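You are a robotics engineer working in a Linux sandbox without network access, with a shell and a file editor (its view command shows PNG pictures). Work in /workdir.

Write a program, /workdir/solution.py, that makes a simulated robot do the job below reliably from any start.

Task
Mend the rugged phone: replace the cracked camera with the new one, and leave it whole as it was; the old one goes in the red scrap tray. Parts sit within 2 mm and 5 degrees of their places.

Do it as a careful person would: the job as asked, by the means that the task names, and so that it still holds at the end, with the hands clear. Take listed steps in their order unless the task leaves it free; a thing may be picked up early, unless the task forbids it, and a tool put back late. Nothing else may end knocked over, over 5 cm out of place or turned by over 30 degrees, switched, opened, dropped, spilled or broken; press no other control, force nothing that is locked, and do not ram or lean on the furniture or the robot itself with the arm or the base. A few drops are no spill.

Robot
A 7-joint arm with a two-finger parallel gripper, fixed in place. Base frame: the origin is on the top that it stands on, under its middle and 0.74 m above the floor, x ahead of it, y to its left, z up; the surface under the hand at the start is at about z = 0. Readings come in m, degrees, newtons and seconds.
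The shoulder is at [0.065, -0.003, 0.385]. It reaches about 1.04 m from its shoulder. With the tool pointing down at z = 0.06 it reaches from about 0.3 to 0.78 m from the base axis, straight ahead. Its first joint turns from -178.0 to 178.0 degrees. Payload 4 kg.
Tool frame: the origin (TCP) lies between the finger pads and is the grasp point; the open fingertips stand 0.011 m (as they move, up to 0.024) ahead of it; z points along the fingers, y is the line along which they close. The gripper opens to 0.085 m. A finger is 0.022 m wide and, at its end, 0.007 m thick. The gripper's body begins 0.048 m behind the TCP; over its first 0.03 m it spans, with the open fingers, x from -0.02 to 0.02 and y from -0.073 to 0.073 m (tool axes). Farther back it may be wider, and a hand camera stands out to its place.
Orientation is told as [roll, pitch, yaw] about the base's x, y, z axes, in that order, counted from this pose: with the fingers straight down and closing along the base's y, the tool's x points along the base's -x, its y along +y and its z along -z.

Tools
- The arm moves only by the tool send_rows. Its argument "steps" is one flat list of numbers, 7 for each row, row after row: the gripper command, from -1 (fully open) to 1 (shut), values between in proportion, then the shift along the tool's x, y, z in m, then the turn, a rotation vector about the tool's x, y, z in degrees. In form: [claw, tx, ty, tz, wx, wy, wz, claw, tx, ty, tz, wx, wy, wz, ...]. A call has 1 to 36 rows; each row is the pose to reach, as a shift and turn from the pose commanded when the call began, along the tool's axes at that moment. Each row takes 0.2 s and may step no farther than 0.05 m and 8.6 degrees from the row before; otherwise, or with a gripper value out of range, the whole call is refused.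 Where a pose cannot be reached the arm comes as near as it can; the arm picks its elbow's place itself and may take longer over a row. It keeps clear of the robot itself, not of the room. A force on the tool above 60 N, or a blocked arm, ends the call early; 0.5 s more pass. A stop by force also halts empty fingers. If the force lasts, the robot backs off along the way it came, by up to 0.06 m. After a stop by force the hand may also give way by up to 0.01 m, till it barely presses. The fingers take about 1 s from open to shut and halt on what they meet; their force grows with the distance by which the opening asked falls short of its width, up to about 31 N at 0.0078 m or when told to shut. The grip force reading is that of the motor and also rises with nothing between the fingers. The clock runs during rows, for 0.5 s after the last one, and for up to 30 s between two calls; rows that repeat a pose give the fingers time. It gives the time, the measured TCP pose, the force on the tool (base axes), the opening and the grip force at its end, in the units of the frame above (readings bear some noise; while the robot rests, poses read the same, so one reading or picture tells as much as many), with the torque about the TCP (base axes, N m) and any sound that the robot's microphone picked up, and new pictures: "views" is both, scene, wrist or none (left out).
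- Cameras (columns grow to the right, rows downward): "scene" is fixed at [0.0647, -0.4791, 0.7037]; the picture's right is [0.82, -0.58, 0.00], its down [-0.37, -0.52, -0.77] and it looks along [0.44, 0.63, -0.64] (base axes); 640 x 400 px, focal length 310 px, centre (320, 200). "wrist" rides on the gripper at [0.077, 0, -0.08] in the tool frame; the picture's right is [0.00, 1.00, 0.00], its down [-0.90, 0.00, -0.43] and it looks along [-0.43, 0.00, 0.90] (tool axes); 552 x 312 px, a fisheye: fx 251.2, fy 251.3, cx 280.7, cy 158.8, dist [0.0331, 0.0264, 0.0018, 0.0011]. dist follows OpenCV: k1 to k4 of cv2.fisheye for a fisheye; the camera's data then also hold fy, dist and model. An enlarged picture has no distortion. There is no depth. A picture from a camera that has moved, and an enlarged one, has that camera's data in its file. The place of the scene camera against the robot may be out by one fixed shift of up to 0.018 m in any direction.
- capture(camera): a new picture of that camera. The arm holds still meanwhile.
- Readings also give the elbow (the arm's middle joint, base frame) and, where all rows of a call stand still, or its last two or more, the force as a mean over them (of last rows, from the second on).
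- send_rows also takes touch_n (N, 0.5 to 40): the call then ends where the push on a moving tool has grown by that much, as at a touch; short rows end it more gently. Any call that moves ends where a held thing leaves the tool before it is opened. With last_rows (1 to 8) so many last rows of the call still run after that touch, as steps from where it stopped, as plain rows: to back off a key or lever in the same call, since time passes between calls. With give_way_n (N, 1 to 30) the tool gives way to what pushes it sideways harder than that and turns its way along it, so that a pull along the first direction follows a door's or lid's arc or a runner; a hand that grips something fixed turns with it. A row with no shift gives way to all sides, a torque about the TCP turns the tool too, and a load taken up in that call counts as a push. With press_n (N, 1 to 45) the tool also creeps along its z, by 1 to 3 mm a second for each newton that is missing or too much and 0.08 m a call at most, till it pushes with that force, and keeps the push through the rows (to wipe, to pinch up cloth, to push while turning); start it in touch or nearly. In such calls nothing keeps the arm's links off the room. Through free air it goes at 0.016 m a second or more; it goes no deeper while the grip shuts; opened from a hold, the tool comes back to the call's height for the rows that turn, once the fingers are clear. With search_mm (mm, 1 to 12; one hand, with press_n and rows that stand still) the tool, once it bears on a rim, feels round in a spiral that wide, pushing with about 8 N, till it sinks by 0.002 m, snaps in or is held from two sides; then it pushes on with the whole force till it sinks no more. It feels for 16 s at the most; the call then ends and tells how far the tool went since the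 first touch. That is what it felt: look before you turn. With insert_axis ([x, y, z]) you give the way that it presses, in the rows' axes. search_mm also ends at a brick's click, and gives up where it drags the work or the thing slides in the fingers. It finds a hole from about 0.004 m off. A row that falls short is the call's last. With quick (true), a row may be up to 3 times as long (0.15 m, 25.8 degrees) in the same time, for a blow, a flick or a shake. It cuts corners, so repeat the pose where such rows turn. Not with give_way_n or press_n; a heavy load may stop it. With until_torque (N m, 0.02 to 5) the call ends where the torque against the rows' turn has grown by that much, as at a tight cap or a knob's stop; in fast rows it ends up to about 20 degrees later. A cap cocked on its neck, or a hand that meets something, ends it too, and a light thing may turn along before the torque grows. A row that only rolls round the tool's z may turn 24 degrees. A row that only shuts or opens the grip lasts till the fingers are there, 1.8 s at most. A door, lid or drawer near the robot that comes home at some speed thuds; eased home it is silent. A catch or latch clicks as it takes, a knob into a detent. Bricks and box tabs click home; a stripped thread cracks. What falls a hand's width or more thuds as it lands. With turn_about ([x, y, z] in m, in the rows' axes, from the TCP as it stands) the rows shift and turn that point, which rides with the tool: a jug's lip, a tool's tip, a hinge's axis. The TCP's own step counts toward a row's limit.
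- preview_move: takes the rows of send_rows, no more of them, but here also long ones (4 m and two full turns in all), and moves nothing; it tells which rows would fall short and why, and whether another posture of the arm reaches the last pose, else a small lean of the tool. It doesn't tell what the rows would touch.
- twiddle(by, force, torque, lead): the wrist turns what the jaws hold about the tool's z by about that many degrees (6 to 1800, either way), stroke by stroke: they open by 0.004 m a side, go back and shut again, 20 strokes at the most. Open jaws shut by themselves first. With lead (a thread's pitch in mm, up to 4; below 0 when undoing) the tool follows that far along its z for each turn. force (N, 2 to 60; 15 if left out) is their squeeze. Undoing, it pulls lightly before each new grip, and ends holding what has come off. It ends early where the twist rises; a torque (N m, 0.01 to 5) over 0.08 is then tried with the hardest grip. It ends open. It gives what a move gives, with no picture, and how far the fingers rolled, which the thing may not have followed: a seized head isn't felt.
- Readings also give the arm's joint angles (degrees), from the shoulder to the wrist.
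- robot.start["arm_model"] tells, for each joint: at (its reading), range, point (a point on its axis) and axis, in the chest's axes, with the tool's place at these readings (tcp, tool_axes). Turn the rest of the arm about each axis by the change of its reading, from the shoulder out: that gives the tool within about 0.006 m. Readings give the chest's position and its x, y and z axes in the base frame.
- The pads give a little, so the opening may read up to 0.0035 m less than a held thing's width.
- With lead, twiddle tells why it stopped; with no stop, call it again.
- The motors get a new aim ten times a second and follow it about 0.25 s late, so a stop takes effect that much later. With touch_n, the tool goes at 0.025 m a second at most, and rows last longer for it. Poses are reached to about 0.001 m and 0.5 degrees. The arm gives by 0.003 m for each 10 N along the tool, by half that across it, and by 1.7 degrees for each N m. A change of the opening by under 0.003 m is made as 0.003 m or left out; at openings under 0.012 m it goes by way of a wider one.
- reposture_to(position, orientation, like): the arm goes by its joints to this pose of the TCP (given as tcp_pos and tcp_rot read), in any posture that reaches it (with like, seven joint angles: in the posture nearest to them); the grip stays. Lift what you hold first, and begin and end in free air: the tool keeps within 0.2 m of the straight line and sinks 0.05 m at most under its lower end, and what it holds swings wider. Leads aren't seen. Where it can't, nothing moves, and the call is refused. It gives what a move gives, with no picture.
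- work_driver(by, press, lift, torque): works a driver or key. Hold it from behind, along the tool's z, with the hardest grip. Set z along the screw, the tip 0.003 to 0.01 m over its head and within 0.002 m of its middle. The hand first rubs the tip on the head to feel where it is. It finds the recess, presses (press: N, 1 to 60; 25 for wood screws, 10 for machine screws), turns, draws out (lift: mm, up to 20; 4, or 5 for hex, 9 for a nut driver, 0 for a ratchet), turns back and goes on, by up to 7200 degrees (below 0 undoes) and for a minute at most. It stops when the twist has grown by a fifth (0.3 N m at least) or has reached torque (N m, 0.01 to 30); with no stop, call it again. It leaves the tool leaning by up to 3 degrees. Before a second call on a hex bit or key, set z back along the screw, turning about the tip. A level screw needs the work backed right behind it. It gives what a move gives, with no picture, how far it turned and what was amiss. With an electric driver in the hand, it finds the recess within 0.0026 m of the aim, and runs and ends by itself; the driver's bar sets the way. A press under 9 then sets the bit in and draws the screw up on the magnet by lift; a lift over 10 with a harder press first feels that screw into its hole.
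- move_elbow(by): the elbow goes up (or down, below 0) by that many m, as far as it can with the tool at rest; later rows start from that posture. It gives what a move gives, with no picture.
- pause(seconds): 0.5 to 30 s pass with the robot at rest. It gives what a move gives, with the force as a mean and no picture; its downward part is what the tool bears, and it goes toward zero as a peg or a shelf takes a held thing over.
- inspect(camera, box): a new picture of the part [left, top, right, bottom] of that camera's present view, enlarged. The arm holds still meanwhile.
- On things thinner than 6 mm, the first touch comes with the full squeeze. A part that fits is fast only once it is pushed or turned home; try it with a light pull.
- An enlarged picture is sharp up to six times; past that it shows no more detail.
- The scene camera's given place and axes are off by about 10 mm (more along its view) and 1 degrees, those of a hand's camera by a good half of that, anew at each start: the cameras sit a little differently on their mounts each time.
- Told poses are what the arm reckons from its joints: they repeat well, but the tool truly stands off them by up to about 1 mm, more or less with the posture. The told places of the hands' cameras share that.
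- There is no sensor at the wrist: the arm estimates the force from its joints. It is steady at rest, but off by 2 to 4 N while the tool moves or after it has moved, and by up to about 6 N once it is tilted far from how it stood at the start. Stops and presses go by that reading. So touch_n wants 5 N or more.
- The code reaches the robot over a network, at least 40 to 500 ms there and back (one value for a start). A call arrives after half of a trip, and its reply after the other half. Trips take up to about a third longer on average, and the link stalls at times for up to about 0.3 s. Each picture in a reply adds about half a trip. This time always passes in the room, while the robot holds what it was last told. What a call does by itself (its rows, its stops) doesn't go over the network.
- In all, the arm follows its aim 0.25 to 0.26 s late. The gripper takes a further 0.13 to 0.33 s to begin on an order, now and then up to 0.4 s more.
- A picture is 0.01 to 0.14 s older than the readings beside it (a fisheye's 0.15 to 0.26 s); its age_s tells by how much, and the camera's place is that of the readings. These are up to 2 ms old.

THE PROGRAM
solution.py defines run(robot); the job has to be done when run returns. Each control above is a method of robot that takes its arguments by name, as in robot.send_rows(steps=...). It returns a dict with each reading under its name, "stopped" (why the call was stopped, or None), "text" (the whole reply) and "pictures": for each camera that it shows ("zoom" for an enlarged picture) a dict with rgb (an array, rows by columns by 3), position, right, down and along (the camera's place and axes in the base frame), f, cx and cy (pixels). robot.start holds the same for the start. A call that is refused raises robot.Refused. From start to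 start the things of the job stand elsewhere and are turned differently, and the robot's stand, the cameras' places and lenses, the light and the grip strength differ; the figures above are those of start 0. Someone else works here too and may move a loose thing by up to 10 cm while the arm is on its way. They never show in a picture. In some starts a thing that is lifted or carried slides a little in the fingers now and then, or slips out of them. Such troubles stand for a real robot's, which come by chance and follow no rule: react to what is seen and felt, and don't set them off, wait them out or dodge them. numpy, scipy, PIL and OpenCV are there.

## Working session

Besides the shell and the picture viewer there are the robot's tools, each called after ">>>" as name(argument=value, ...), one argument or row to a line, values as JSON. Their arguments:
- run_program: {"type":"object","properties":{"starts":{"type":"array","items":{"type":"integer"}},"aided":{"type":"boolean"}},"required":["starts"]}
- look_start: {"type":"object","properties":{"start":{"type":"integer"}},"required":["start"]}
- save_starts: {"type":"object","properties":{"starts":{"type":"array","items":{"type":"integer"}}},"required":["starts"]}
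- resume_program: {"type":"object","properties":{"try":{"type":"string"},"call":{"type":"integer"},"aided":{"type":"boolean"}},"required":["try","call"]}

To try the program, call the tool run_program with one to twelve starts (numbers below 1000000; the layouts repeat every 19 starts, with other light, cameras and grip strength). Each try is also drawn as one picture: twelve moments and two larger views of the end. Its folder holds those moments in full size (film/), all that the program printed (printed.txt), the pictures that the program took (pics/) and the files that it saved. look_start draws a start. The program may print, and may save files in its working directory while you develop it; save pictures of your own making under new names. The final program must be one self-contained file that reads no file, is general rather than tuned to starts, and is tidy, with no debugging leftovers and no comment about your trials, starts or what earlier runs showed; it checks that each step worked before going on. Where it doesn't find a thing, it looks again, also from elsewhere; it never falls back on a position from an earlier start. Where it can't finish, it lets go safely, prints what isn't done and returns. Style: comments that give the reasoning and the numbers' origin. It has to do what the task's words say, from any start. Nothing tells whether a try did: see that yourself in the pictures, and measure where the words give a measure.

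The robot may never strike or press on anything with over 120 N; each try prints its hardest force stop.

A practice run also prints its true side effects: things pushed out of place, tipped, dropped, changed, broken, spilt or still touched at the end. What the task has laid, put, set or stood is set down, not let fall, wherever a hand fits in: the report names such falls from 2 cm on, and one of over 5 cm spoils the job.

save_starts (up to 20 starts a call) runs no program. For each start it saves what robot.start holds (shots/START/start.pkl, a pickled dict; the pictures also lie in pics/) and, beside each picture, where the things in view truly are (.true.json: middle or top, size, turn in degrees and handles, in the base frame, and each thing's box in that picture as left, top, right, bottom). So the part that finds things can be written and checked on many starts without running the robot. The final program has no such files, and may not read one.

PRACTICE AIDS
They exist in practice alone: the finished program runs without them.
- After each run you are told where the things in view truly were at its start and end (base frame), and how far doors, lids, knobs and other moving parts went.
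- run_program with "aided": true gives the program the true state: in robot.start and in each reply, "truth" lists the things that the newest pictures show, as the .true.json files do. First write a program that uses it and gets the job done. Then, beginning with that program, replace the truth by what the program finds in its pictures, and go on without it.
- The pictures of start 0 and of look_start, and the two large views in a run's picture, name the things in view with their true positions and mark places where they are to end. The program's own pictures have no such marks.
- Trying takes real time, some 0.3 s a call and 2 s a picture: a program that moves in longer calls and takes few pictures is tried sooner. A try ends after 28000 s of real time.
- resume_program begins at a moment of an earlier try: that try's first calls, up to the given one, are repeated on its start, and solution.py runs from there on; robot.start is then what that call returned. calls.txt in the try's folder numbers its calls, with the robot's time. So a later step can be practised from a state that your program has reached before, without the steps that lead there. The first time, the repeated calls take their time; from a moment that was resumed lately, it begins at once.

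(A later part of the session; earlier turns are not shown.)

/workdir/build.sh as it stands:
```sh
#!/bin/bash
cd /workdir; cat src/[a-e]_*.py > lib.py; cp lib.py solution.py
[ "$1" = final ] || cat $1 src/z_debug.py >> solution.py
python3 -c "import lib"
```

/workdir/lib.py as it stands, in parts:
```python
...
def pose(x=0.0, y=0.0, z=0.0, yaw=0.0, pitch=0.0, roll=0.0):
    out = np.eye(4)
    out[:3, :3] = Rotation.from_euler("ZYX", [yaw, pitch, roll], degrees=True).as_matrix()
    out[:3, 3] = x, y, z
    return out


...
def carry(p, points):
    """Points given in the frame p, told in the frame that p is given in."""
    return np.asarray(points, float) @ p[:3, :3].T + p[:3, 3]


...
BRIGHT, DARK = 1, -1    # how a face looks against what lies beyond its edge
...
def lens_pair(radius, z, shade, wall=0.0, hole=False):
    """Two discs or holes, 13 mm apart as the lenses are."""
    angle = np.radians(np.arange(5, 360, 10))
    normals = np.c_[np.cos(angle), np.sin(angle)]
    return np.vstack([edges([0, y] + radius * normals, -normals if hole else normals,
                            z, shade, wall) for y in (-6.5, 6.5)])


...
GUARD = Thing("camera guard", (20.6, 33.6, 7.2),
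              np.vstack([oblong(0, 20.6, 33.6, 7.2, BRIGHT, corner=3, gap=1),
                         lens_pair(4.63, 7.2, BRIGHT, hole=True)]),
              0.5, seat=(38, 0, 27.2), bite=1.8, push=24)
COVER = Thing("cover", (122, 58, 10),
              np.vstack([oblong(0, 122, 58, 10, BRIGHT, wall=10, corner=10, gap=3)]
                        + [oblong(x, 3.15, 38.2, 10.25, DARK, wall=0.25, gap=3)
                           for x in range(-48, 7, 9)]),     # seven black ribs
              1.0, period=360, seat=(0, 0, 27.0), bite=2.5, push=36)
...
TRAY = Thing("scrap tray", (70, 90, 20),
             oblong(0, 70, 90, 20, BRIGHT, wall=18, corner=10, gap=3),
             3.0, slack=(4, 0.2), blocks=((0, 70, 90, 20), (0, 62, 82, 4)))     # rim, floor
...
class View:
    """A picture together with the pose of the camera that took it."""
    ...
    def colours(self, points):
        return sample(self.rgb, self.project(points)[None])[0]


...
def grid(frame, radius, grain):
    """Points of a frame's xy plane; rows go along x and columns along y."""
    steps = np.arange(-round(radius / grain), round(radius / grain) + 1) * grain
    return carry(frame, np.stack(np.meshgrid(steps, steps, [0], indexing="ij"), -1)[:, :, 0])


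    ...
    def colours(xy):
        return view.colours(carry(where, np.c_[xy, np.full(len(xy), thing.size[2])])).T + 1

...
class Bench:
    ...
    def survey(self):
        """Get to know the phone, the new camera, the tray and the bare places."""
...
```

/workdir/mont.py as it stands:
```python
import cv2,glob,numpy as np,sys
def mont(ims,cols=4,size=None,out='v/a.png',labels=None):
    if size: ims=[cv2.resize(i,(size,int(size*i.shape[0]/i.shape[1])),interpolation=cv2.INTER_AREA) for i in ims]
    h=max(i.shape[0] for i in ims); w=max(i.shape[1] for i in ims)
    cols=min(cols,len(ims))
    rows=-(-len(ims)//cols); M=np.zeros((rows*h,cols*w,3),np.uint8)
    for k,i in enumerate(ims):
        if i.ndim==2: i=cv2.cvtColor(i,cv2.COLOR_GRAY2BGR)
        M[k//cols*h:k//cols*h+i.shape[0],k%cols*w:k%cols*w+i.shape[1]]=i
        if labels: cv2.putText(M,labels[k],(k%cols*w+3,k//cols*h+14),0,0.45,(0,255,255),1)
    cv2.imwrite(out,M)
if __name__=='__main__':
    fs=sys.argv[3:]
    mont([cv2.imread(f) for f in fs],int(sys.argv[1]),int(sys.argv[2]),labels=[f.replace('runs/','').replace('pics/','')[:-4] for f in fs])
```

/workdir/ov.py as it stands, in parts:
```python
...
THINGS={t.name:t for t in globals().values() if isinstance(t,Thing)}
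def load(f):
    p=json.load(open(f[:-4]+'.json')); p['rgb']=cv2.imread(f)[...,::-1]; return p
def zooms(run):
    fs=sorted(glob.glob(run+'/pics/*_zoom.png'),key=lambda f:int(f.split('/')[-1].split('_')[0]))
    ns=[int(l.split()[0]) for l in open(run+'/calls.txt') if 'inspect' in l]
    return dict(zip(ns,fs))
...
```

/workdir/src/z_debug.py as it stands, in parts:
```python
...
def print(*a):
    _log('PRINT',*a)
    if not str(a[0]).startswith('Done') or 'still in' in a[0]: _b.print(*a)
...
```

>>> run_program(
  starts=[20000,20001,20002,20003,20004,20005,20006,20007,20008,20009,20010,20011],
)

```text
start 20000: the program ran to its end; ended at 260 s after 177 calls; force stops 0; side effects: none; picture: runs/030_start20000/film.png
truly, at the start (base frame, m): clamped phone middle [0.516, 0.146, 0.019], turned -139.0 degrees; new camera middle [0.624, 0.182, 0.017], turned -139.0 degrees; camera guard middle [0.541, 0.118, 0.031], turned -139.0 degrees; rugged cover middle [0.516, 0.146, 0.032], turned -139.0 degrees; cracked camera middle [0.541, 0.118, 0.03], turned -139.0 degrees; scrap top [0.429, 0.017, 0.009], turned -139.0 degrees; leaflet middle [0.737, -0.028, 0.133], turned -131.0 degrees; red scrap tray middle [0.429, 0.017, 0.015], turned -139.0 degrees; long battery middle [0.342, -0.087, 0.016], turned -135.0 degrees; red silicone pad middle [0.341, -0.192, 0.017], turned -135.0 degrees; parts board middle [0.276, -0.153, 0.007], turned -135.0 degrees; open handset middle [0.277, -0.256, 0.017], turned -135.0 degrees; green job board middle [0.516, 0.146, 0.007], turned -139.0 degrees; new screen middle [0.237, -0.088, 0.016], turned -135.0 degrees
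truly, at the end (base frame, m): clamped phone middle [0.516, 0.146, 0.019], turned -139.0 degrees; new camera middle [0.541, 0.118, 0.03], turned -139.0 degrees; camera guard middle [0.541, 0.118, 0.031], turned -138.0 degrees; rugged cover middle [0.516, 0.146, 0.032], turned -139.0 degrees; cracked camera middle [0.43, 0.017, 0.012], turned -139.0 degrees; scrap top [0.43, 0.017, 0.009], turned -139.0 degrees; red scrap tray middle [0.43, 0.017, 0.015], turned -139.0 degrees; long battery middle [0.342, -0.087, 0.016], turned -135.0 degrees; green job board middle [0.516, 0.146, 0.007], turned -139.0 degrees; new screen middle [0.237, -0.088, 0.016], turned -135.0 degrees; red silicone pad middle [0.341, -0.192, 0.017], turned -135.0 degrees; parts board middle [0.276, -0.153, 0.007], turned -135.0 degrees; leaflet middle [0.737, -0.028, 0.133], turned -131.0 degrees; blue silicone pad middle [0.173, -0.152, 0.016], turned -135.0 degrees; open handset middle [0.277, -0.256, 0.017], turned -135.0 degrees
Done: finding the phone and its parts.
Done: taking off the cover.
Done: taking off the guard.
Done: scrapping the cracked camera.
Done: fitting the new camera.
Done: refitting the guard.
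Done: refitting the cover.
Done: seeing that the cracked camera is still in the tray.

start 20001: the program ran to its end; ended at 254 s after 175 calls; force stops 0; side effects: none; picture: runs/030_start20001/film.png
truly, at the start (base frame, m): clamped phone middle [0.257, 0.552, 0.019], turned -96.0 degrees; new camera middle [0.312, 0.652, 0.017], turned -96.0 degrees; camera guard middle [0.294, 0.548, 0.031], turned -96.0 degrees; rugged cover middle [0.257, 0.552, 0.032], turned -96.0 degrees; cracked camera middle [0.294, 0.548, 0.03], turned -96.0 degrees; scrap top [0.281, 0.399, 0.009], turned -96.0 degrees; leaflet middle [0.491, 0.502, 0.133], turned -90.0 degrees; long battery middle [0.303, 0.23, 0.016], turned -90.0 degrees; red silicone pad middle [0.377, 0.155, 0.017], turned -90.0 degrees; red scrap tray middle [0.281, 0.399, 0.015], turned -96.0 degrees; parts board middle [0.303, 0.137, 0.007], turned -90.0 degrees; new screen middle [0.23, 0.155, 0.016], turned -90.0 degrees; open handset middle [0.377, 0.065, 0.017], turned -90.0 degrees; blue silicone pad middle [0.23, 0.065, 0.016], turned -90.0 degrees; green job board middle [0.257, 0.552, 0.007], turned -96.0 degrees; leaflet middle [0.564, -0.055, 0.133], turned -90.0 degrees
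truly, at the end (base frame, m): clamped phone middle [0.257, 0.553, 0.019], turned -96.0 degrees; new camera middle [0.295, 0.55, 0.03], turned -96.0 degrees; camera guard middle [0.295, 0.55, 0.031], turned -95.0 degrees; rugged cover middle [0.257, 0.553, 0.032], turned -96.0 degrees; cracked camera middle [0.281, 0.399, 0.012], turned -96.0 degrees; scrap top [0.282, 0.399, 0.009], turned -96.0 degrees; red scrap tray middle [0.282, 0.399, 0.015], turned -96.0 degrees; green job board middle [0.257, 0.553, 0.007], turned -96.0 degrees; long battery middle [0.303, 0.23, 0.016], turned -90.0 degrees; leaflet middle [0.491, 0.502, 0.133], turned -90.0 degrees; new screen middle [0.23, 0.155, 0.016], turned -90.0 degrees; red silicone pad middle [0.377, 0.155, 0.017], turned -90.0 degrees; parts board middle [0.303, 0.137, 0.007], turned -90.0 degrees; blue silicone pad middle [0.23, 0.065, 0.016], turned -90.0 degrees; open handset middle [0.377, 0.065, 0.017], turned -90.0 degrees
Done: finding the phone and its parts.
Done: taking off the cover.
Done: taking off the guard.
Done: scrapping the cracked camera.
Done: fitting the new camera.
Done: refitting the guard.
Done: refitting the cover.
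Done: seeing that the cracked camera is still in the tray.

start 20002: the program ran to its end; ended at 300 s after 180 calls; force stops 0; side effects: none; picture: runs/030_start20002/film.png
truly, at the start (base frame, m): clamped phone middle [0.601, -0.238, 0.019], turned -178.0 degrees; new camera middle [0.707, -0.28, 0.017], turned -178.0 degrees; camera guard middle [0.602, -0.276, 0.031], turned -178.0 degrees; rugged cover middle [0.601, -0.238, 0.032], turned -178.0 degrees; scrap top [0.745, -0.187, 0.009], turned 16.0 degrees; red silicone pad middle [0.205, -0.327, 0.017], turned -180.0 degrees; long battery middle [0.28, -0.253, 0.016], turned -180.0 degrees; open handset middle [0.115, -0.327, 0.017], turned 180.0 degrees; parts board middle [0.187, -0.253, 0.007], turned -180.0 degrees; new screen middle [0.205, -0.18, 0.016], turned -180.0 degrees; blue silicone pad middle [0.115, -0.18, 0.016], turned -180.0 degrees; leaflet middle [-0.005, -0.514, 0.133], turned -180.0 degrees; leaflet middle [0.553, -0.511, 0.133], turned -178.0 degrees; press base middle [-0.005, -0.245, 0.025], turned -180.0 degrees; green job board middle [0.601, -0.238, 0.007], turned -178.0 degrees
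truly, at the end (base frame, m): clamped phone middle [0.602, -0.239, 0.019], turned -178.0 degrees; new camera middle [0.603, -0.277, 0.03], turned -178.0 degrees; camera guard middle [0.603, -0.277, 0.031], turned -177.0 degrees; rugged cover middle [0.602, -0.239, 0.032], turned -178.0 degrees; cracked camera middle [0.746, -0.187, 0.012], turned -178.0 degrees; scrap top [0.746, -0.187, 0.009], turned 16.0 degrees; red scrap tray middle [0.746, -0.187, 0.015], turned 16.0 degrees; green job board middle [0.601, -0.239, 0.007], turned -178.0 degrees; leaflet middle [0.553, -0.511, 0.133], turned -178.0 degrees
Done: finding the phone and its parts.
Done: taking off the cover.
Done: taking off the guard.
Done: scrapping the cracked camera.
Done: fitting the new camera.
Once more, since the camera guard has slid in the fingers.
Done: refitting the guard.
Done: refitting the cover.
Done: seeing that the cracked camera is still in the tray.

start 20003: the program ran to its end; ended at 323 s after 211 calls; force stops 0; side effects: none; picture: runs/030_start20003/film.png
truly, at the start (base frame, m): clamped phone middle [0.614, 0.247, 0.019], turned -143.0 degrees; new camera middle [0.725, 0.273, 0.017], turned -143.0 degrees; camera guard middle [0.637, 0.216, 0.031], turned -143.0 degrees; rugged cover middle [0.614, 0.247, 0.032], turned -143.0 degrees; scrap top [0.518, 0.125, 0.009], turned -143.0 degrees; red scrap tray middle [0.518, 0.125, 0.015], turned -143.0 degrees; green job board middle [0.614, 0.247, 0.007], turned -143.0 degrees; long battery middle [0.448, 0.019, 0.016], turned -135.0 degrees; new screen middle [0.343, 0.018, 0.016], turned -135.0 degrees
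truly, at the end (base frame, m): clamped phone middle [0.615, 0.247, 0.019], turned -143.0 degrees; new camera middle [0.638, 0.217, 0.03], turned -144.0 degrees; camera guard middle [0.638, 0.217, 0.031], turned -144.0 degrees; rugged cover middle [0.615, 0.247, 0.032], turned -144.0 degrees; cracked camera middle [0.519, 0.125, 0.012], turned -143.0 degrees; scrap top [0.518, 0.125, 0.009], turned -143.0 degrees; red scrap tray middle [0.518, 0.125, 0.015], turned -143.0 degrees; long battery middle [0.448, 0.019, 0.016], turned -135.0 degrees; green job board middle [0.615, 0.247, 0.007], turned -143.0 degrees; new screen middle [0.343, 0.018, 0.016], turned -135.0 degrees; red silicone pad middle [0.447, -0.086, 0.017], turned -135.0 degrees; parts board middle [0.382, -0.047, 0.007], turned -135.0 degrees; leaflet middle [0.833, 0.092, 0.133], turned -138.0 degrees; blue silicone pad middle [0.279, -0.046, 0.016], turned -135.0 degrees; open handset middle [0.383, -0.15, 0.017], turned -135.0 degrees; press base middle [0.24, -0.177, 0.025], turned -135.0 degrees
Done: finding the phone and its parts.
Done: taking off the cover.
Done: taking off the guard.
Done: scrapping the cracked camera.
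Done: fitting the new camera.
Done: refitting the guard.
Done: refitting the cover.
Done: seeing that the cracked camera is still in the tray.

start 20004: the program ran to its end; ended at 331 s after 175 calls; force stops 0; side effects: none; picture: runs/030_start20004/film.png
truly, at the start (base frame, m): clamped phone middle [0.565, 0.238, 0.019], turned -133.0 degrees; new camera middle [0.669, 0.285, 0.017], turned -133.0 degrees; camera guard middle [0.593, 0.212, 0.031], turned -133.0 degrees; rugged cover middle [0.565, 0.238, 0.032], turned -133.0 degrees; cracked camera middle [0.593, 0.212, 0.03], turned -133.0 degrees; scrap top [0.493, 0.1, 0.009], turned -133.0 degrees; red scrap tray middle [0.493, 0.1, 0.015], turned -133.0 degrees; long battery middle [0.377, 0.019, 0.016], turned -135.0 degrees; leaflet middle [0.734, 0.046, 0.133], turned -135.0 degrees; green job board middle [0.565, 0.238, 0.007], turned -133.0 degrees; red silicone pad middle [0.376, -0.086, 0.017], turned -135.0 degrees; new screen middle [0.272, 0.018, 0.016], turned -135.0 degrees; parts board middle [0.311, -0.047, 0.007], turned -135.0 degrees; open handset middle [0.313, -0.15, 0.017], turned -135.0 degrees; blue silicone pad middle [0.209, -0.046, 0.016], turned -135.0 degrees
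truly, at the end (base frame, m): clamped phone middle [0.566, 0.238, 0.019], turned -133.0 degrees; new camera middle [0.594, 0.213, 0.03], turned -133.0 degrees; camera guard middle [0.594, 0.213, 0.031], turned -133.0 degrees; rugged cover middle [0.566, 0.238, 0.032], turned -132.0 degrees; cracked camera middle [0.494, 0.101, 0.012], turned -133.0 degrees; scrap top [0.494, 0.101, 0.009], turned -133.0 degrees; red scrap tray middle [0.494, 0.101, 0.015], turned -133.0 degrees; long battery middle [0.377, 0.019, 0.016], turned -135.0 degrees; green job board middle [0.566, 0.238, 0.007], turned -133.0 degrees; leaflet middle [0.734, 0.046, 0.133], turned -135.0 degrees; red silicone pad middle [0.376, -0.086, 0.017], turned -135.0 degrees; new screen middle [0.272, 0.018, 0.016], turned -135.0 degrees; parts board middle [0.311, -0.047, 0.007], turned -135.0 degrees; open handset middle [0.313, -0.15, 0.017], turned -135.0 degrees; blue silicone pad middle [0.209, -0.046, 0.016], turned -135.0 degrees
Done: finding the phone and its parts.
Done: taking off the cover.
Done: taking off the guard.
Done: scrapping the cracked camera.
Done: fitting the new camera.
Done: refitting the guard.
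Done: refitting the cover.
Done: seeing that the cracked camera is still in the tray.

start 20005: the program ran to its end; ended at 294 s after 205 calls; force stops 0; side effects: none; picture: runs/030_start20005/film.png
truly, at the start (base frame, m): clamped phone middle [0.586, 0.235, 0.019], turned -117.0 degrees; new camera middle [0.674, 0.308, 0.017], turned -117.0 degrees; camera guard middle [0.619, 0.218, 0.031], turned -117.0 degrees; rugged cover middle [0.586, 0.235, 0.032], turned -117.0 degrees; scrap top [0.553, 0.083, 0.009], turned -117.0 degrees; red silicone pad middle [0.412, -0.122, 0.017], turned -135.0 degrees; open handset middle [0.348, -0.185, 0.017], turned -135.0 degrees; long battery middle [0.412, -0.016, 0.016], turned -135.0 degrees; leaflet middle [0.395, -0.402, 0.133], turned -135.0 degrees; parts board middle [0.346, -0.082, 0.007], turned -135.0 degrees; leaflet middle [0.787, 0.021, 0.133], turned -129.0 degrees; red scrap tray middle [0.553, 0.083, 0.015], turned -117.0 degrees; new screen middle [0.308, -0.018, 0.016], turned -135.0 degrees; blue silicone pad middle [0.244, -0.081, 0.016], turned -135.0 degrees
truly, at the end (base frame, m): clamped phone middle [0.587, 0.236, 0.019], turned -117.0 degrees; new camera middle [0.621, 0.218, 0.03], turned -117.0 degrees; camera guard middle [0.621, 0.218, 0.031], turned -117.0 degrees; rugged cover middle [0.587, 0.236, 0.032], turned -117.0 degrees; cracked camera middle [0.554, 0.084, 0.012], turned -117.0 degrees; scrap top [0.553, 0.084, 0.009], turned -117.0 degrees; red scrap tray middle [0.553, 0.084, 0.015], turned -117.0 degrees; long battery middle [0.412, -0.016, 0.016], turned -135.0 degrees; green job board middle [0.586, 0.235, 0.007], turned -117.0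 degrees; leaflet middle [0.787, 0.021, 0.133], turned -129.0 degrees; red silicone pad middle [0.412, -0.122, 0.017], turned -135.0 degrees; new screen middle [0.308, -0.018, 0.016], turned -135.0 degrees; parts board middle [0.346, -0.082, 0.007], turned -135.0 degrees; open handset middle [0.348, -0.185, 0.017], turned -135.0 degrees; blue silicone pad middle [0.244, -0.081, 0.016], turned -135.0 degrees
Done: finding the phone and its parts.
Done: taking off the cover.
Done: taking off the guard.
Done: scrapping the cracked camera.
Done: fitting the new camera.
Done: refitting the guard.
Once more, since the part slipped out of the fingers.
Once more, since the part slipped out of the fingers.
Once more, since the cover did not enter its seat.
Done: refitting the cover.
Done: seeing that the cracked camera is still in the tray.

start 20006: the program ran to its end; ended at 278 s after 183 calls; force stops 0; side effects: none; picture: runs/030_start20006/film.png
truly, at the start (base frame, m): clamped phone middle [0.293, 0.557, 0.019], turned -84.0 degrees; new camera middle [0.327, 0.666, 0.017], turned -84.0 degrees; camera guard middle [0.33, 0.561, 0.031], turned -84.0 degrees; rugged cover middle [0.293, 0.557, 0.032], turned -84.0 degrees; scrap top [0.347, 0.412, 0.009], turned -84.0 degrees
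truly, at the end (base frame, m): clamped phone middle [0.293, 0.558, 0.019], turned -84.0 degrees; new camera middle [0.331, 0.562, 0.03], turned -84.0 degrees; camera guard middle [0.331, 0.562, 0.031], turned -84.0 degrees; rugged cover middle [0.293, 0.558, 0.032], turned -84.0 degrees; cracked camera middle [0.348, 0.413, 0.012], turned -84.0 degrees; scrap top [0.348, 0.412, 0.009], turned -84.0 degrees; red scrap tray middle [0.348, 0.412, 0.015], turned -84.0 degrees; green job board middle [0.293, 0.557, 0.007], turned -84.0 degrees; leaflet middle [0.546, 0.497, 0.133], turned -85.0 degrees; long battery middle [0.303, 0.23, 0.016], turned -90.0 degrees; red silicone pad middle [0.377, 0.155, 0.017], turned -90.0 degrees; new screen middle [0.23, 0.155, 0.016], turned -90.0 degrees; parts board middle [0.303, 0.137, 0.007], turned -90.0 degrees; open handset middle [0.377, 0.065, 0.017], turned -90.0 degrees; blue silicone pad middle [0.23, 0.065, 0.016], turned -90.0 degrees
Done: finding the phone and its parts.
Done: taking off the cover.
Done: taking off the guard.
Done: scrapping the cracked camera.
Done: fitting the new camera.
Done: refitting the guard.
Done: refitting the cover.
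Done: seeing that the cracked camera is still in the tray.

start 20007: the program ran to its end; ended at 282 s after 170 calls; force stops 0; side effects: none; picture: runs/030_start20007/film.png
truly, at the start (base frame, m): clamped phone middle [0.592, 0.258, 0.019], turned -138.0 degrees; new camera middle [0.701, 0.295, 0.017], turned -138.0 degrees; camera guard middle [0.618, 0.23, 0.031], turned -138.0 degrees; rugged cover middle [0.592, 0.258, 0.032], turned -138.0 degrees; scrap top [0.507, 0.129, 0.009], turned -138.0 degrees; red scrap tray middle [0.507, 0.129, 0.015], turned -138.0 degrees; green job board middle [0.592, 0.258, 0.007], turned -138.0 degrees; long battery middle [0.448, 0.019, 0.016], turned -135.0 degrees; new screen middle [0.343, 0.018, 0.016], turned -135.0 degrees
truly, at the end (base frame, m): clamped phone middle [0.593, 0.259, 0.019], turned -138.0 degrees; new camera middle [0.619, 0.23, 0.03], turned -138.0 degrees; camera guard middle [0.619, 0.231, 0.031], turned -139.0 degrees; rugged cover middle [0.593, 0.259, 0.032], turned -138.0 degrees; cracked camera middle [0.509, 0.129, 0.012], turned -138.0 degrees; scrap top [0.508, 0.129, 0.009], turned -138.0 degrees; red scrap tray middle [0.508, 0.129, 0.015], turned -138.0 degrees; long battery middle [0.448, 0.019, 0.016], turned -135.0 degrees; green job board middle [0.593, 0.259, 0.007], turned -138.0 degrees; new screen middle [0.343, 0.018, 0.016], turned -135.0 degrees; red silicone pad middle [0.447, -0.086, 0.017], turned -135.0 degrees; parts board middle [0.382, -0.047, 0.007], turned -135.0 degrees; blue silicone pad middle [0.279, -0.046, 0.016], turned -135.0 degrees; open handset middle [0.383, -0.15, 0.017], turned -135.0 degrees; leaflet middle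 [0.848, 0.152, 0.133], turned -139.0 degrees; press base middle [0.24, -0.177, 0.025], turned -135.0 degrees
Done: finding the phone and its parts.
Done: taking off the cover.
Done: taking off the guard.
Done: scrapping the cracked camera.
Done: fitting the new camera.
Done: refitting the guard.
Done: refitting the cover.
Done: seeing that the cracked camera is still in the tray.

start 20008: the program ran to its end; ended at 249 s after 175 calls; force stops 0; side effects: none; picture: runs/030_start20008/film.png
truly, at the start (base frame, m): clamped phone middle [0.613, 0.258, 0.019], turned -132.0 degrees; new camera middle [0.717, 0.305, 0.017], turned -132.0 degrees; camera guard middle [0.641, 0.232, 0.031], turned -132.0 degrees; rugged cover middle [0.613, 0.258, 0.032], turned -132.0 degrees; cracked camera middle [0.641, 0.232, 0.03], turned -132.0 degrees; scrap top [0.542, 0.12, 0.009], turned -132.0 degrees; long battery middle [0.448, 0.019, 0.016], turned -135.0 degrees; red scrap tray middle [0.542, 0.12, 0.015], turned -132.0 degrees; red silicone pad middle [0.447, -0.086, 0.017], turned -135.0 degrees; parts board middle [0.382, -0.047, 0.007], turned -135.0 degrees; new screen middle [0.343, 0.018, 0.016], turned -135.0 degrees; open handset middle [0.383, -0.15, 0.017], turned -135.0 degrees; leaflet middle [0.849, 0.086, 0.133], turned -131.0 degrees; blue silicone pad middle [0.279, -0.046, 0.016], turned -135.0 degrees; green job board middle [0.613, 0.258, 0.007], turned -132.0 degrees; leaflet middle [0.43, -0.367, 0.133], turned -135.0 degrees
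truly, at the end (base frame, m): clamped phone middle [0.615, 0.259, 0.019], turned -132.0 degrees; new camera middle [0.643, 0.233, 0.03], turned -132.0 degrees; camera guard middle [0.643, 0.233, 0.031], turned -132.0 degrees; rugged cover middle [0.615, 0.259, 0.032], turned -132.0 degrees; cracked camera middle [0.543, 0.122, 0.012], turned -132.0 degrees; scrap top [0.542, 0.121, 0.009], turned -132.0 degrees; red scrap tray middle [0.542, 0.121, 0.015], turned -132.0 degrees; long battery middle [0.448, 0.019, 0.016], turned -135.0 degrees; green job board middle [0.614, 0.258, 0.007], turned -132.0 degrees; new screen middle [0.343, 0.018, 0.016], turned -135.0 degrees; red silicone pad middle [0.447, -0.086, 0.017], turned -135.0 degrees; parts board middle [0.382, -0.047, 0.007], turned -135.0 degrees; leaflet middle [0.849, 0.086, 0.133], turned -131.0 degrees; blue silicone pad middle [0.279, -0.046, 0.016], turned -135.0 degrees; open handset middle [0.383, -0.15, 0.017], turned -135.0 degrees
Done: finding the phone and its parts.
Done: taking off the cover.
Done: taking off the guard.
Done: scrapping the cracked camera.
Done: fitting the new camera.
Done: refitting the guard.
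Done: refitting the cover.
Done: seeing that the cracked camera is still in the tray.

start 20009: the program ran to its end; ended at 83 s after 47 calls; force stops 0; side effects: none; picture: runs/030_start20009/film.png
truly, at the start (base frame, m): clamped phone middle [0.666, 0.276, 0.019], turned -125.0 degrees; new camera middle [0.763, 0.337, 0.017], turned -125.0 degrees; camera guard middle [0.697, 0.254, 0.031], turned -125.0 degrees; rugged cover middle [0.666, 0.276, 0.032], turned -125.0 degrees; scrap top [0.613, 0.13, 0.009], turned -125.0 degrees; leaflet middle [0.466, -0.332, 0.133], turned -135.0 degrees; open handset middle [0.419, -0.115, 0.017], turned -135.0 degrees; red silicone pad middle [0.482, -0.051, 0.017], turned -135.0 degrees; parts board middle [0.417, -0.011, 0.007], turned -135.0 degrees; long battery middle [0.483, 0.054, 0.016], turned -135.0 degrees; press base middle [0.276, -0.141, 0.025], turned -135.0 degrees; blue silicone pad middle [0.315, -0.011, 0.016], turned -135.0 degrees; new screen middle [0.378, 0.053, 0.016], turned -135.0 degrees; red scrap tray middle [0.613, 0.13, 0.015], turned -125.0 degrees
truly, at the end (base frame, m): clamped phone middle [0.666, 0.276, 0.019], turned -125.0 degrees; new camera middle [0.763, 0.337, 0.017], turned -125.0 degrees; camera guard middle [0.697, 0.254, 0.031], turned -125.0 degrees; rugged cover middle [0.666, 0.276, 0.033], turned -125.0 degrees; cracked camera middle [0.697, 0.254, 0.03], turned -125.0 degrees; scrap top [0.613, 0.13, 0.009], turned -125.0 degrees; green job board middle [0.666, 0.276, 0.007], turned -125.0 degrees; red scrap tray middle [0.613, 0.13, 0.015], turned -125.0 degrees; leaflet middle [0.864, 0.094, 0.133], turned -134.0 degrees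; long battery middle [0.483, 0.054, 0.016], turned -135.0 degrees; new screen middle [0.378, 0.053, 0.016], turned -135.0 degrees; red silicone pad middle [0.482, -0.051, 0.017], turned -135.0 degrees; parts board middle [0.417, -0.011, 0.007], turned -135.0 degrees
Done: finding the phone and its parts.
Stopping, since there is no room for the cover. Not done: taking off the cover, taking off the guard, scrapping the cracked camera, fitting the new camera, refitting the guard, refitting the cover, seeing that the cracked camera is still in the tray.

start 20010: the program ran to its end; ended at 370 s after 189 calls; force stops 0; side effects: none; picture: runs/030_start20010/film.png
truly, at the start (base frame, m): clamped phone middle [0.207, 0.574, 0.019], turned -88.0 degrees; new camera middle [0.248, 0.681, 0.017], turned -88.0 degrees; camera guard middle [0.245, 0.575, 0.031], turned -88.0 degrees; rugged cover middle [0.207, 0.574, 0.032], turned -88.0 degrees; cracked camera middle [0.245, 0.575, 0.03], turned -88.0 degrees; scrap top [0.253, 0.425, 0.009], turned -88.0 degrees; red scrap tray middle [0.253, 0.425, 0.015], turned -88.0 degrees; long battery middle [0.253, 0.28, 0.016], turned -90.0 degrees; leaflet middle [0.47, 0.611, 0.133], turned -84.0 degrees; red silicone pad middle [0.327, 0.205, 0.017], turned -90.0 degrees; green job board middle [0.207, 0.574, 0.007], turned -88.0 degrees; parts board middle [0.253, 0.187, 0.007], turned -90.0 degrees; new screen middle [0.18, 0.205, 0.016], turned -90.0 degrees; open handset middle [0.327, 0.115, 0.017], turned -90.0 degrees; blue silicone pad middle [0.18, 0.115, 0.016], turned -90.0 degrees
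truly, at the end (base frame, m): clamped phone middle [0.208, 0.575, 0.019], turned -88.0 degrees; new camera middle [0.246, 0.577, 0.03], turned -88.0 degrees; camera guard middle [0.246, 0.577, 0.031], turned -88.0 degrees; rugged cover middle [0.208, 0.575, 0.032], turned -88.0 degrees; cracked camera middle [0.253, 0.426, 0.012], turned -87.0 degrees; scrap top [0.253, 0.426, 0.009], turned -88.0 degrees; red scrap tray middle [0.253, 0.426, 0.015], turned -88.0 degrees; long battery middle [0.253, 0.28, 0.016], turned -90.0 degrees; green job board middle [0.207, 0.575, 0.007], turned -88.0 degrees; new screen middle [0.18, 0.205, 0.016], turned -90.0 degrees; red silicone pad middle [0.327, 0.205, 0.017], turned -90.0 degrees; parts board middle [0.253, 0.187, 0.007], turned -90.0 degrees; leaflet middle [0.47, 0.611, 0.133], turned -84.0 degrees; blue silicone pad middle [0.18, 0.115, 0.016], turned -90.0 degrees; open handset middle [0.327, 0.115, 0.017], turned -90.0 degrees
Done: finding the phone and its parts.
Done: taking off the cover.
Done: taking off the guard.
Done: scrapping the cracked camera.
Done: fitting the new camera.
Done: refitting the guard.
Once more, since the part slipped out of the fingers.
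Done: refitting the cover.
Done: seeing that the cracked camera is still in the tray.

start 20011: the program ran to its end; ended at 290 s after 176 calls; force stops 0; side effects: none; picture: runs/030_start20011/film.png
truly, at the start (base frame, m): clamped phone middle [0.561, -0.183, 0.019], turned -162.0 degrees; new camera middle [0.675, -0.194, 0.017], turned -162.0 degrees; camera guard middle [0.573, -0.22, 0.031], turned -162.0 degrees; rugged cover middle [0.561, -0.183, 0.032], turned -162.0 degrees; scrap top [0.431, -0.267, 0.009], turned -162.0 degrees; red scrap tray middle [0.431, -0.267, 0.015], turned -162.0 degrees; green job board middle [0.561, -0.183, 0.007], turned -162.0 degrees; leaflet middle [0.618, -0.473, 0.133], turned -175.0 degrees; long battery middle [0.28, -0.253, 0.016], turned -180.0 degrees; new screen middle [0.205, -0.18, 0.016], turned -180.0 degrees; red silicone pad middle [0.205, -0.327, 0.017], turned -180.0 degrees
truly, at the end (base frame, m): clamped phone middle [0.563, -0.184, 0.019], turned -162.0 degrees; new camera middle [0.574, -0.22, 0.03], turned -162.0 degrees; camera guard middle [0.574, -0.22, 0.031], turned -162.0 degrees; rugged cover middle [0.563, -0.184, 0.032], turned -162.0 degrees; cracked camera middle [0.432, -0.267, 0.012], turned -162.0 degrees; scrap top [0.431, -0.267, 0.009], turned -162.0 degrees; red scrap tray middle [0.431, -0.267, 0.015], turned -162.0 degrees; long battery middle [0.28, -0.253, 0.016], turned -180.0 degrees; green job board middle [0.562, -0.184, 0.007], turned -162.0 degrees; red silicone pad middle [0.205, -0.327, 0.017], turned -180.0 degrees; new screen middle [0.205, -0.18, 0.016], turned -180.0 degrees; leaflet middle [0.618, -0.473, 0.133], turned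 -175.0 degrees; parts board middle [0.187, -0.253, 0.007], turned -180.0 degrees; open handset middle [0.115, -0.327, 0.017], turned 180.0 degrees; blue silicone pad middle [0.115, -0.18, 0.016], turned -180.0 degrees
Done: finding the phone and its parts.
Done: taking off the cover.
Done: taking off the guard.
Done: scrapping the cracked camera.
Done: fitting the new camera.
Done: refitting the guard.
Done: refitting the cover.
Done: seeing that the cracked camera is still in the tray.
```

```bash
cd /workdir && ls runs/030_start20009/pics | grep wrist; ./build.sh; f=$(ls runs/030_start20009/pics/*_wrist.png | tail -1); python3 -c "
import cv2,sys
im=cv2.imread('$f'); cv2.imwrite('v/a.png',cv2.resize(im,None,fx=2,fy=2)); print(im[60,280],im[100,200],im[200,400])"
```

```text
000_wrist.json
000_wrist.png
043_wrist.json
043_wrist.png
[70 69 71] [68 65 64] [29 52 40]
```

View /workdir/v/a.png

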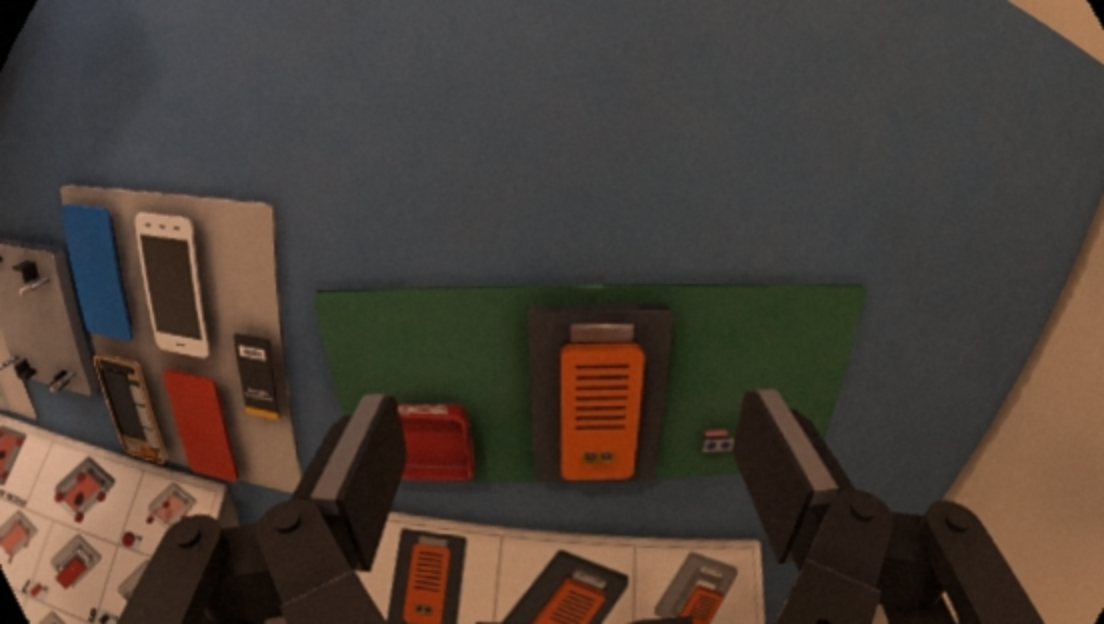

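>>> run_program(
  starts=[20009,20005],
  aided=true,
)

```text
start 20009: the program ran to its end; ended at 84 s after 47 calls; force stops 0; side effects: none; picture: runs/031_start20009/film.png
truly, at the start (base frame, m): clamped phone middle [0.666, 0.276, 0.019], turned -125.0 degrees; new camera middle [0.763, 0.337, 0.017], turned -125.0 degrees; camera guard middle [0.697, 0.254, 0.031], turned -125.0 degrees; rugged cover middle [0.666, 0.276, 0.032], turned -125.0 degrees; scrap top [0.613, 0.13, 0.009], turned -125.0 degrees; leaflet middle [0.466, -0.332, 0.133], turned -135.0 degrees; open handset middle [0.419, -0.115, 0.017], turned -135.0 degrees; red silicone pad middle [0.482, -0.051, 0.017], turned -135.0 degrees; parts board middle [0.417, -0.011, 0.007], turned -135.0 degrees; long battery middle [0.483, 0.054, 0.016], turned -135.0 degrees; press base middle [0.276, -0.141, 0.025], turned -135.0 degrees; blue silicone pad middle [0.315, -0.011, 0.016], turned -135.0 degrees; new screen middle [0.378, 0.053, 0.016], turned -135.0 degrees; red scrap tray middle [0.613, 0.13, 0.015], turned -125.0 degrees
truly, at the end (base frame, m): clamped phone middle [0.666, 0.276, 0.019], turned -125.0 degrees; new camera middle [0.763, 0.337, 0.017], turned -125.0 degrees; camera guard middle [0.697, 0.254, 0.031], turned -125.0 degrees; rugged cover middle [0.666, 0.276, 0.033], turned -125.0 degrees; cracked camera middle [0.697, 0.254, 0.03], turned -125.0 degrees; scrap top [0.613, 0.13, 0.009], turned -125.0 degrees; green job board middle [0.666, 0.276, 0.007], turned -125.0 degrees; red scrap tray middle [0.613, 0.13, 0.015], turned -125.0 degrees; leaflet middle [0.864, 0.094, 0.133], turned -134.0 degrees; long battery middle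 [0.483, 0.054, 0.016], turned -135.0 degrees; new screen middle [0.378, 0.053, 0.016], turned -135.0 degrees; red silicone pad middle [0.482, -0.051, 0.017], turned -135.0 degrees; parts board middle [0.417, -0.011, 0.007], turned -135.0 degrees
Stopping, since there is no room for the cover. Not done: taking off the cover, taking off the guard, scrapping the cracked camera, fitting the new camera, refitting the guard, refitting the cover, seeing that the cracked camera is still in the tray.

start 20005: the program ran to its end; ended at 263 s after 177 calls; force stops 0; side effects: none; picture: runs/031_start20005/film.png
truly, at the start (base frame, m): clamped phone middle [0.586, 0.235, 0.019], turned -117.0 degrees; new camera middle [0.674, 0.308, 0.017], turned -117.0 degrees; camera guard middle [0.619, 0.218, 0.031], turned -117.0 degrees; rugged cover middle [0.586, 0.235, 0.032], turned -117.0 degrees; scrap top [0.553, 0.083, 0.009], turned -117.0 degrees; red silicone pad middle [0.412, -0.122, 0.017], turned -135.0 degrees; open handset middle [0.348, -0.185, 0.017], turned -135.0 degrees; long battery middle [0.412, -0.016, 0.016], turned -135.0 degrees; leaflet middle [0.395, -0.402, 0.133], turned -135.0 degrees; parts board middle [0.346, -0.082, 0.007], turned -135.0 degrees; leaflet middle [0.787, 0.021, 0.133], turned -129.0 degrees; red scrap tray middle [0.553, 0.083, 0.015], turned -117.0 degrees; new screen middle [0.308, -0.018, 0.016], turned -135.0 degrees; blue silicone pad middle [0.244, -0.081, 0.016], turned -135.0 degrees
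truly, at the end (base frame, m): clamped phone middle [0.587, 0.236, 0.019], turned -117.0 degrees; new camera middle [0.621, 0.218, 0.03], turned -117.0 degrees; camera guard middle [0.621, 0.218, 0.031], turned -117.0 degrees; rugged cover middle [0.587, 0.236, 0.032], turned -117.0 degrees; cracked camera middle [0.553, 0.084, 0.012], turned -117.0 degrees; scrap top [0.553, 0.084, 0.009], turned -117.0 degrees; red scrap tray middle [0.553, 0.084, 0.015], turned -117.0 degrees; long battery middle [0.412, -0.016, 0.016], turned -135.0 degrees; green job board middle [0.586, 0.235, 0.007], turned -117.0 degrees; leaflet middle [0.787, 0.021, 0.133], turned -129.0 degrees; red silicone pad middle [0.412, -0.122, 0.017], turned -135.0 degrees; new screen middle [0.308, -0.018, 0.016], turned -135.0 degrees; parts board middle [0.346, -0.082, 0.007], turned -135.0 degrees; open handset middle [0.348, -0.185, 0.017], turned -135.0 degrees; blue silicone pad middle [0.244, -0.081, 0.016], turned -135.0 degrees
Done: seeing that the cracked camera is still in the tray.
```

```bash
cd /workdir && cat > cs.py <<'E'
import glob,pickle,numpy as np,collections,os
from ov import *
from multiprocessing import Pool
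def one(run):
    out=collections.defaultdict(list)
    try: F=pickle.load(open(run+'/fits.pkl','rb')); Z=zooms(run)
    except Exception as e: return run,{}
    seen={int(l.split()[0]) for l in open(run+'/log.txt') if '   see ' in l and 'None' not in l}
    by=collections.defaultdict(list)
    for f in F: by[f[0]].append(f)
    for n,fs in by.items():
        f=max(fs,key=lambda f:f[6])
        if f[6]<0.8 or n not in Z or n not in seen or f[1]=='phone': continue
        th=THINGS[f[1]]; v=View(load(Z[n]),f[2]); w=f[5]
        col=lambda xy: v.colours(carry(w,np.c_[xy,np.full(len(xy),th.size[2])])).T+1
        if th is TRAY:
            r,g,b=col(list(product(range(-32,33,16),range(-40,41,10))))
            out['tray r/g>1.5'].append(np.quantile(r/g,.15)); out['tray g/b<2.2'].append(np.quantile(g/b,.85))
        elif th is COVER:
            (r,g,b),(ribs,_,_)=(np.median([col([(x,y) for x in al]) for y in range(-12,13,4)],axis=0) for al in ((-56,15,56),(-48,6)))
            out['cover r/g>1.35'].append((r/g).min()); out['cover ribs<.7'].append(ribs.max()/r.min()); out['cover g/b'].append(np.median(g/b)); out['cover r'].append(np.median(r))
        else:
            r,g,b=np.median(col([(x,0) for x in range(-5,6)]),axis=1); R,G,B=np.median(col(lens_pair(3.9,0,DARK)[:,:2]),axis=1)
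            out[th.name+' b/r .42'].append(b/r); out[th.name+' b/g'].append(b/g)
            if th is not GUARD: out[th.name+' ring 1.35'].append(B/R/(b/r))
    return run,dict(out)
if __name__=='__main__':
    runs=[r for r in sorted(glob.glob('runs/*')) if int(r[5:8])>=15 and os.path.exists(r+'/fits.pkl')]
    res=Pool(8).map(one,runs); pickle.dump(res,open('cs.pkl','wb'))
    keys=sorted({k for _,o in res for k in o})
    for k in keys:
        a=np.concatenate([o[k] for _,o in res if k in o]); m=np.array([np.median(o[k]) for _,o in res if k in o])
        print(f'{k:28s} n={len(a):4d} all',np.round(np.quantile(a,[0,.01,.5,.99,1]),2),' run medians',np.round([m.min(),m.max()],2),'logsd',np.log(m).std().round(3))
E
nproc; time python3 cs.py
```

```text
2
camera guard b/g             n= 858 all [0.23 0.26 0.29 0.34 0.63]  run medians [0.27 0.34] logsd 0.041
camera guard b/r .42         n= 858 all [0.16 0.17 0.19 0.25 0.58]  run medians [0.17 0.25] logsd 0.068
cover g/b                    n=1545 all [2.04 2.3  3.39 3.91 4.18]  run medians [2.62 3.79] logsd 0.073
cover r                      n=1545 all [129.85 154.98 210.52 255.97 256.04]  run medians [159.85 255.84] logsd 0.108
cover r/g>1.35               n=1545 all [0.84 1.46 2.08 2.35 2.62]  run medians [1.49 2.58] logsd 0.079
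cover ribs<.7                n=1545 all [0.22 0.23 0.28 0.44 0.78]  run medians [0.24 0.39] logsd 0.079
cracked camera b/g           n= 492 all [0.72 0.73 0.78 0.86 0.88]  run medians [0.74 0.87] logsd 0.031
cracked camera b/r .42       n= 492 all [0.56 0.59 0.66 0.8  0.83]  run medians [0.58 0.82] logsd 0.055
cracked camera ring 1.35     n= 492 all [0.76 0.92 1.09 1.16 1.77]  run medians [1.02 1.15] logsd 0.024
new camera b/g               n= 766 all [0.72 0.73 0.78 0.89 0.96]  run medians [0.73 0.88] logsd 0.031
new camera b/r .42           n= 766 all [0.52 0.59 0.67 0.83 0.96]  run medians [0.52 0.82] logsd 0.06
new camera ring 1.35         n= 766 all [0.48 1.22 3.41 4.77 4.98]  run medians [2.56 4.11] logsd 0.108
tray g/b<2.2                 n= 316 all [1.25 1.26 1.47 3.2  3.8 ]  run medians [1.26 1.75] logsd 0.054
tray r/g>1.5                 n= 316 all [1.06 1.34 3.05 3.57 3.63]  run medians [2.59 3.49] logsd 0.064
real	0m32.501s
user	0m58.467s
sys	0m2.505s
```

```bash
cd /workdir && cat tb.py | head -40; cat tc.py | head -40; cat > cb.py <<'E'
import glob,pickle,numpy as np
from lib import *
rows=[];seen=set()
for f in sorted(glob.glob('runs/*/survey.pkl')):
    s=f.split('start')[1].split('/')[0]
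    if s in seen: continue
    seen.add(s)
    pic,cam,wh=pickle.load(open(f,'rb')); v=View(pic,cam); ph=wh['phone']
    be=np.median(v.colours(grid(ph@pose(-190,0,0),30,10).reshape(-1,3)),axis=0)
    bo=np.median(v.colours(grid(ph@pose(-60,100,5),15,5).reshape(-1,3)),axis=0)
    rows.append((int(s),*be,be[0]/be[2],be[1]**2/be[0]/be[2],bo[1]/bo[0],bo[1]/bo[2],bo[1]**2/bo[0]/bo[2]))
a=np.array(rows); np.set_printoptions(suppress=True,precision=2,linewidth=150)
a=a[np.argsort(a[:,4])]; print(len(a)); print(a[:4]); print(a[-6:]); print(np.quantile(a,[0,.1,.5,.9,1],axis=0))
E
python3 cb.py
```

```text
import glob,pickle,json
from lib import *
truth={}
S=sorted(glob.glob('shots/*'),key=lambda s:int(s[6:]))
for d in S:
    for f in glob.glob(d+'/pics/*.true.json'):
        J=json.load(open(f)); J=J if isinstance(J,list) else J['things']
        for t in J:
            if t['name']=='rugged cover': truth[int(d[6:])%19]=np.array(t['centre'])*1e3
for d in S:
    st=pickle.load(open(d+'/start.pkl','rb')); T=truth[int(d[6:])%19]; out=[]; al=[]
    for k,p in st['pictures'].items():
        c=[(s,np.linalg.norm(m[:2]-T[:2])) for s,m in orange_on_green(View(p,told_camera(p)))]; al+=c
        good=max([x for x in c if x[1]<80],default=(0,0)); bad=max([x for x in c if x[1]>=80],default=(0,0))
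        out.append(f'{k} good {good[0]:.0f} err {good[1]:.0f} bad {bad[0]:.0f} at {bad[1]:.0f}')
    g=max([x for x in al if x[1]<80],default=(0,0)); b=max([x for x in al if x[1]>=80],default=(0,0))
    if g[0]<1500 or b[0]>300 or g[1]>45: print(d,*out,sep=' | ')
print(len(S))
import sys,glob,pickle
from ov import *
for run in sorted(glob.glob('runs/021_*')):
    Z=zooms(run); F=pickle.load(open(run+'/fits.pkl','rb'))
    for n in sorted({f[0] for f in F if f[1]=='cover'}):
        fs=[f for f in F if f[0]==n]
        f=max(fs,key=lambda f:f[6])
        if lean(f[5])<3 or len(fs)<13: continue
        v=View(load(Z[n]),f[2]); g=level(fs[0][3]); 
        c=v.camera; d=c[:3,2]; g[:2,3]=(c[:3,3]+d*(g[2,3]+10-c[2,3])/d[2])[:2]
        step=0.06*between(v.camera,g)[2,3]
        r=recognise(v,COVER,[(raised(g,r),UPRIGHT) for r in (0,step,-step)]+[(g,t) for t in LEANING],25,180)
        print(run,n,numbers(f[5]).round(1),round(f[6],2),None if r is None else (numbers(r).round(1),fit(v,COVER,r)[1]))
67
[[7007.     82.44  108.06  129.82    0.64    1.09    1.76    1.46    2.58]
 [  49.     91.11  115.91  134.91    0.68    1.09    1.74    1.53    2.65]
 [   2.     56.99   70.56   81.14    0.7     1.08    1.66    1.56    2.58]
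 [ 550.    101.48  128.09  142.88    0.71    1.13    1.71    1.58    2.7 ]]
[[ 9009.     114.6    131.73   135.77     0.84     1.12     1.53     1.66     2.54]
 [11011.      93.17   109.45   109.66     0.85     1.17     1.54     1.78     2.75]
 [    4.      98.01   110.51   114.73     0.85     1.09     1.52     1.7      2.58]
 [  525.      86.39   100.04   100.07     0.86     1.16     1.52     1.75     2.67]
 [   15.      97.03   104.79   105.97     0.92     1.07     1.45     1.73     2.51]
 [20009.      66.94    66.2     66.58     1.01     0.98     1.32     1.8      2.38]]
[[    0.      53.92    66.2     66.58     0.64     0.98     1.       1.46     1.59]
 [    7.6     66.67    76.68    81.65     0.72     1.08     1.52     1.57     2.52]
 [   34.      81.74    97.89   102.93     0.78     1.12     1.61     1.64     2.63]
 [ 7407.4     97.34   113.72   121.53     0.84     1.16     1.7      1.7      2.75]
 [20009.     114.6    131.73   142.88     1.01     1.18     1.76     1.8      2.88]]
```

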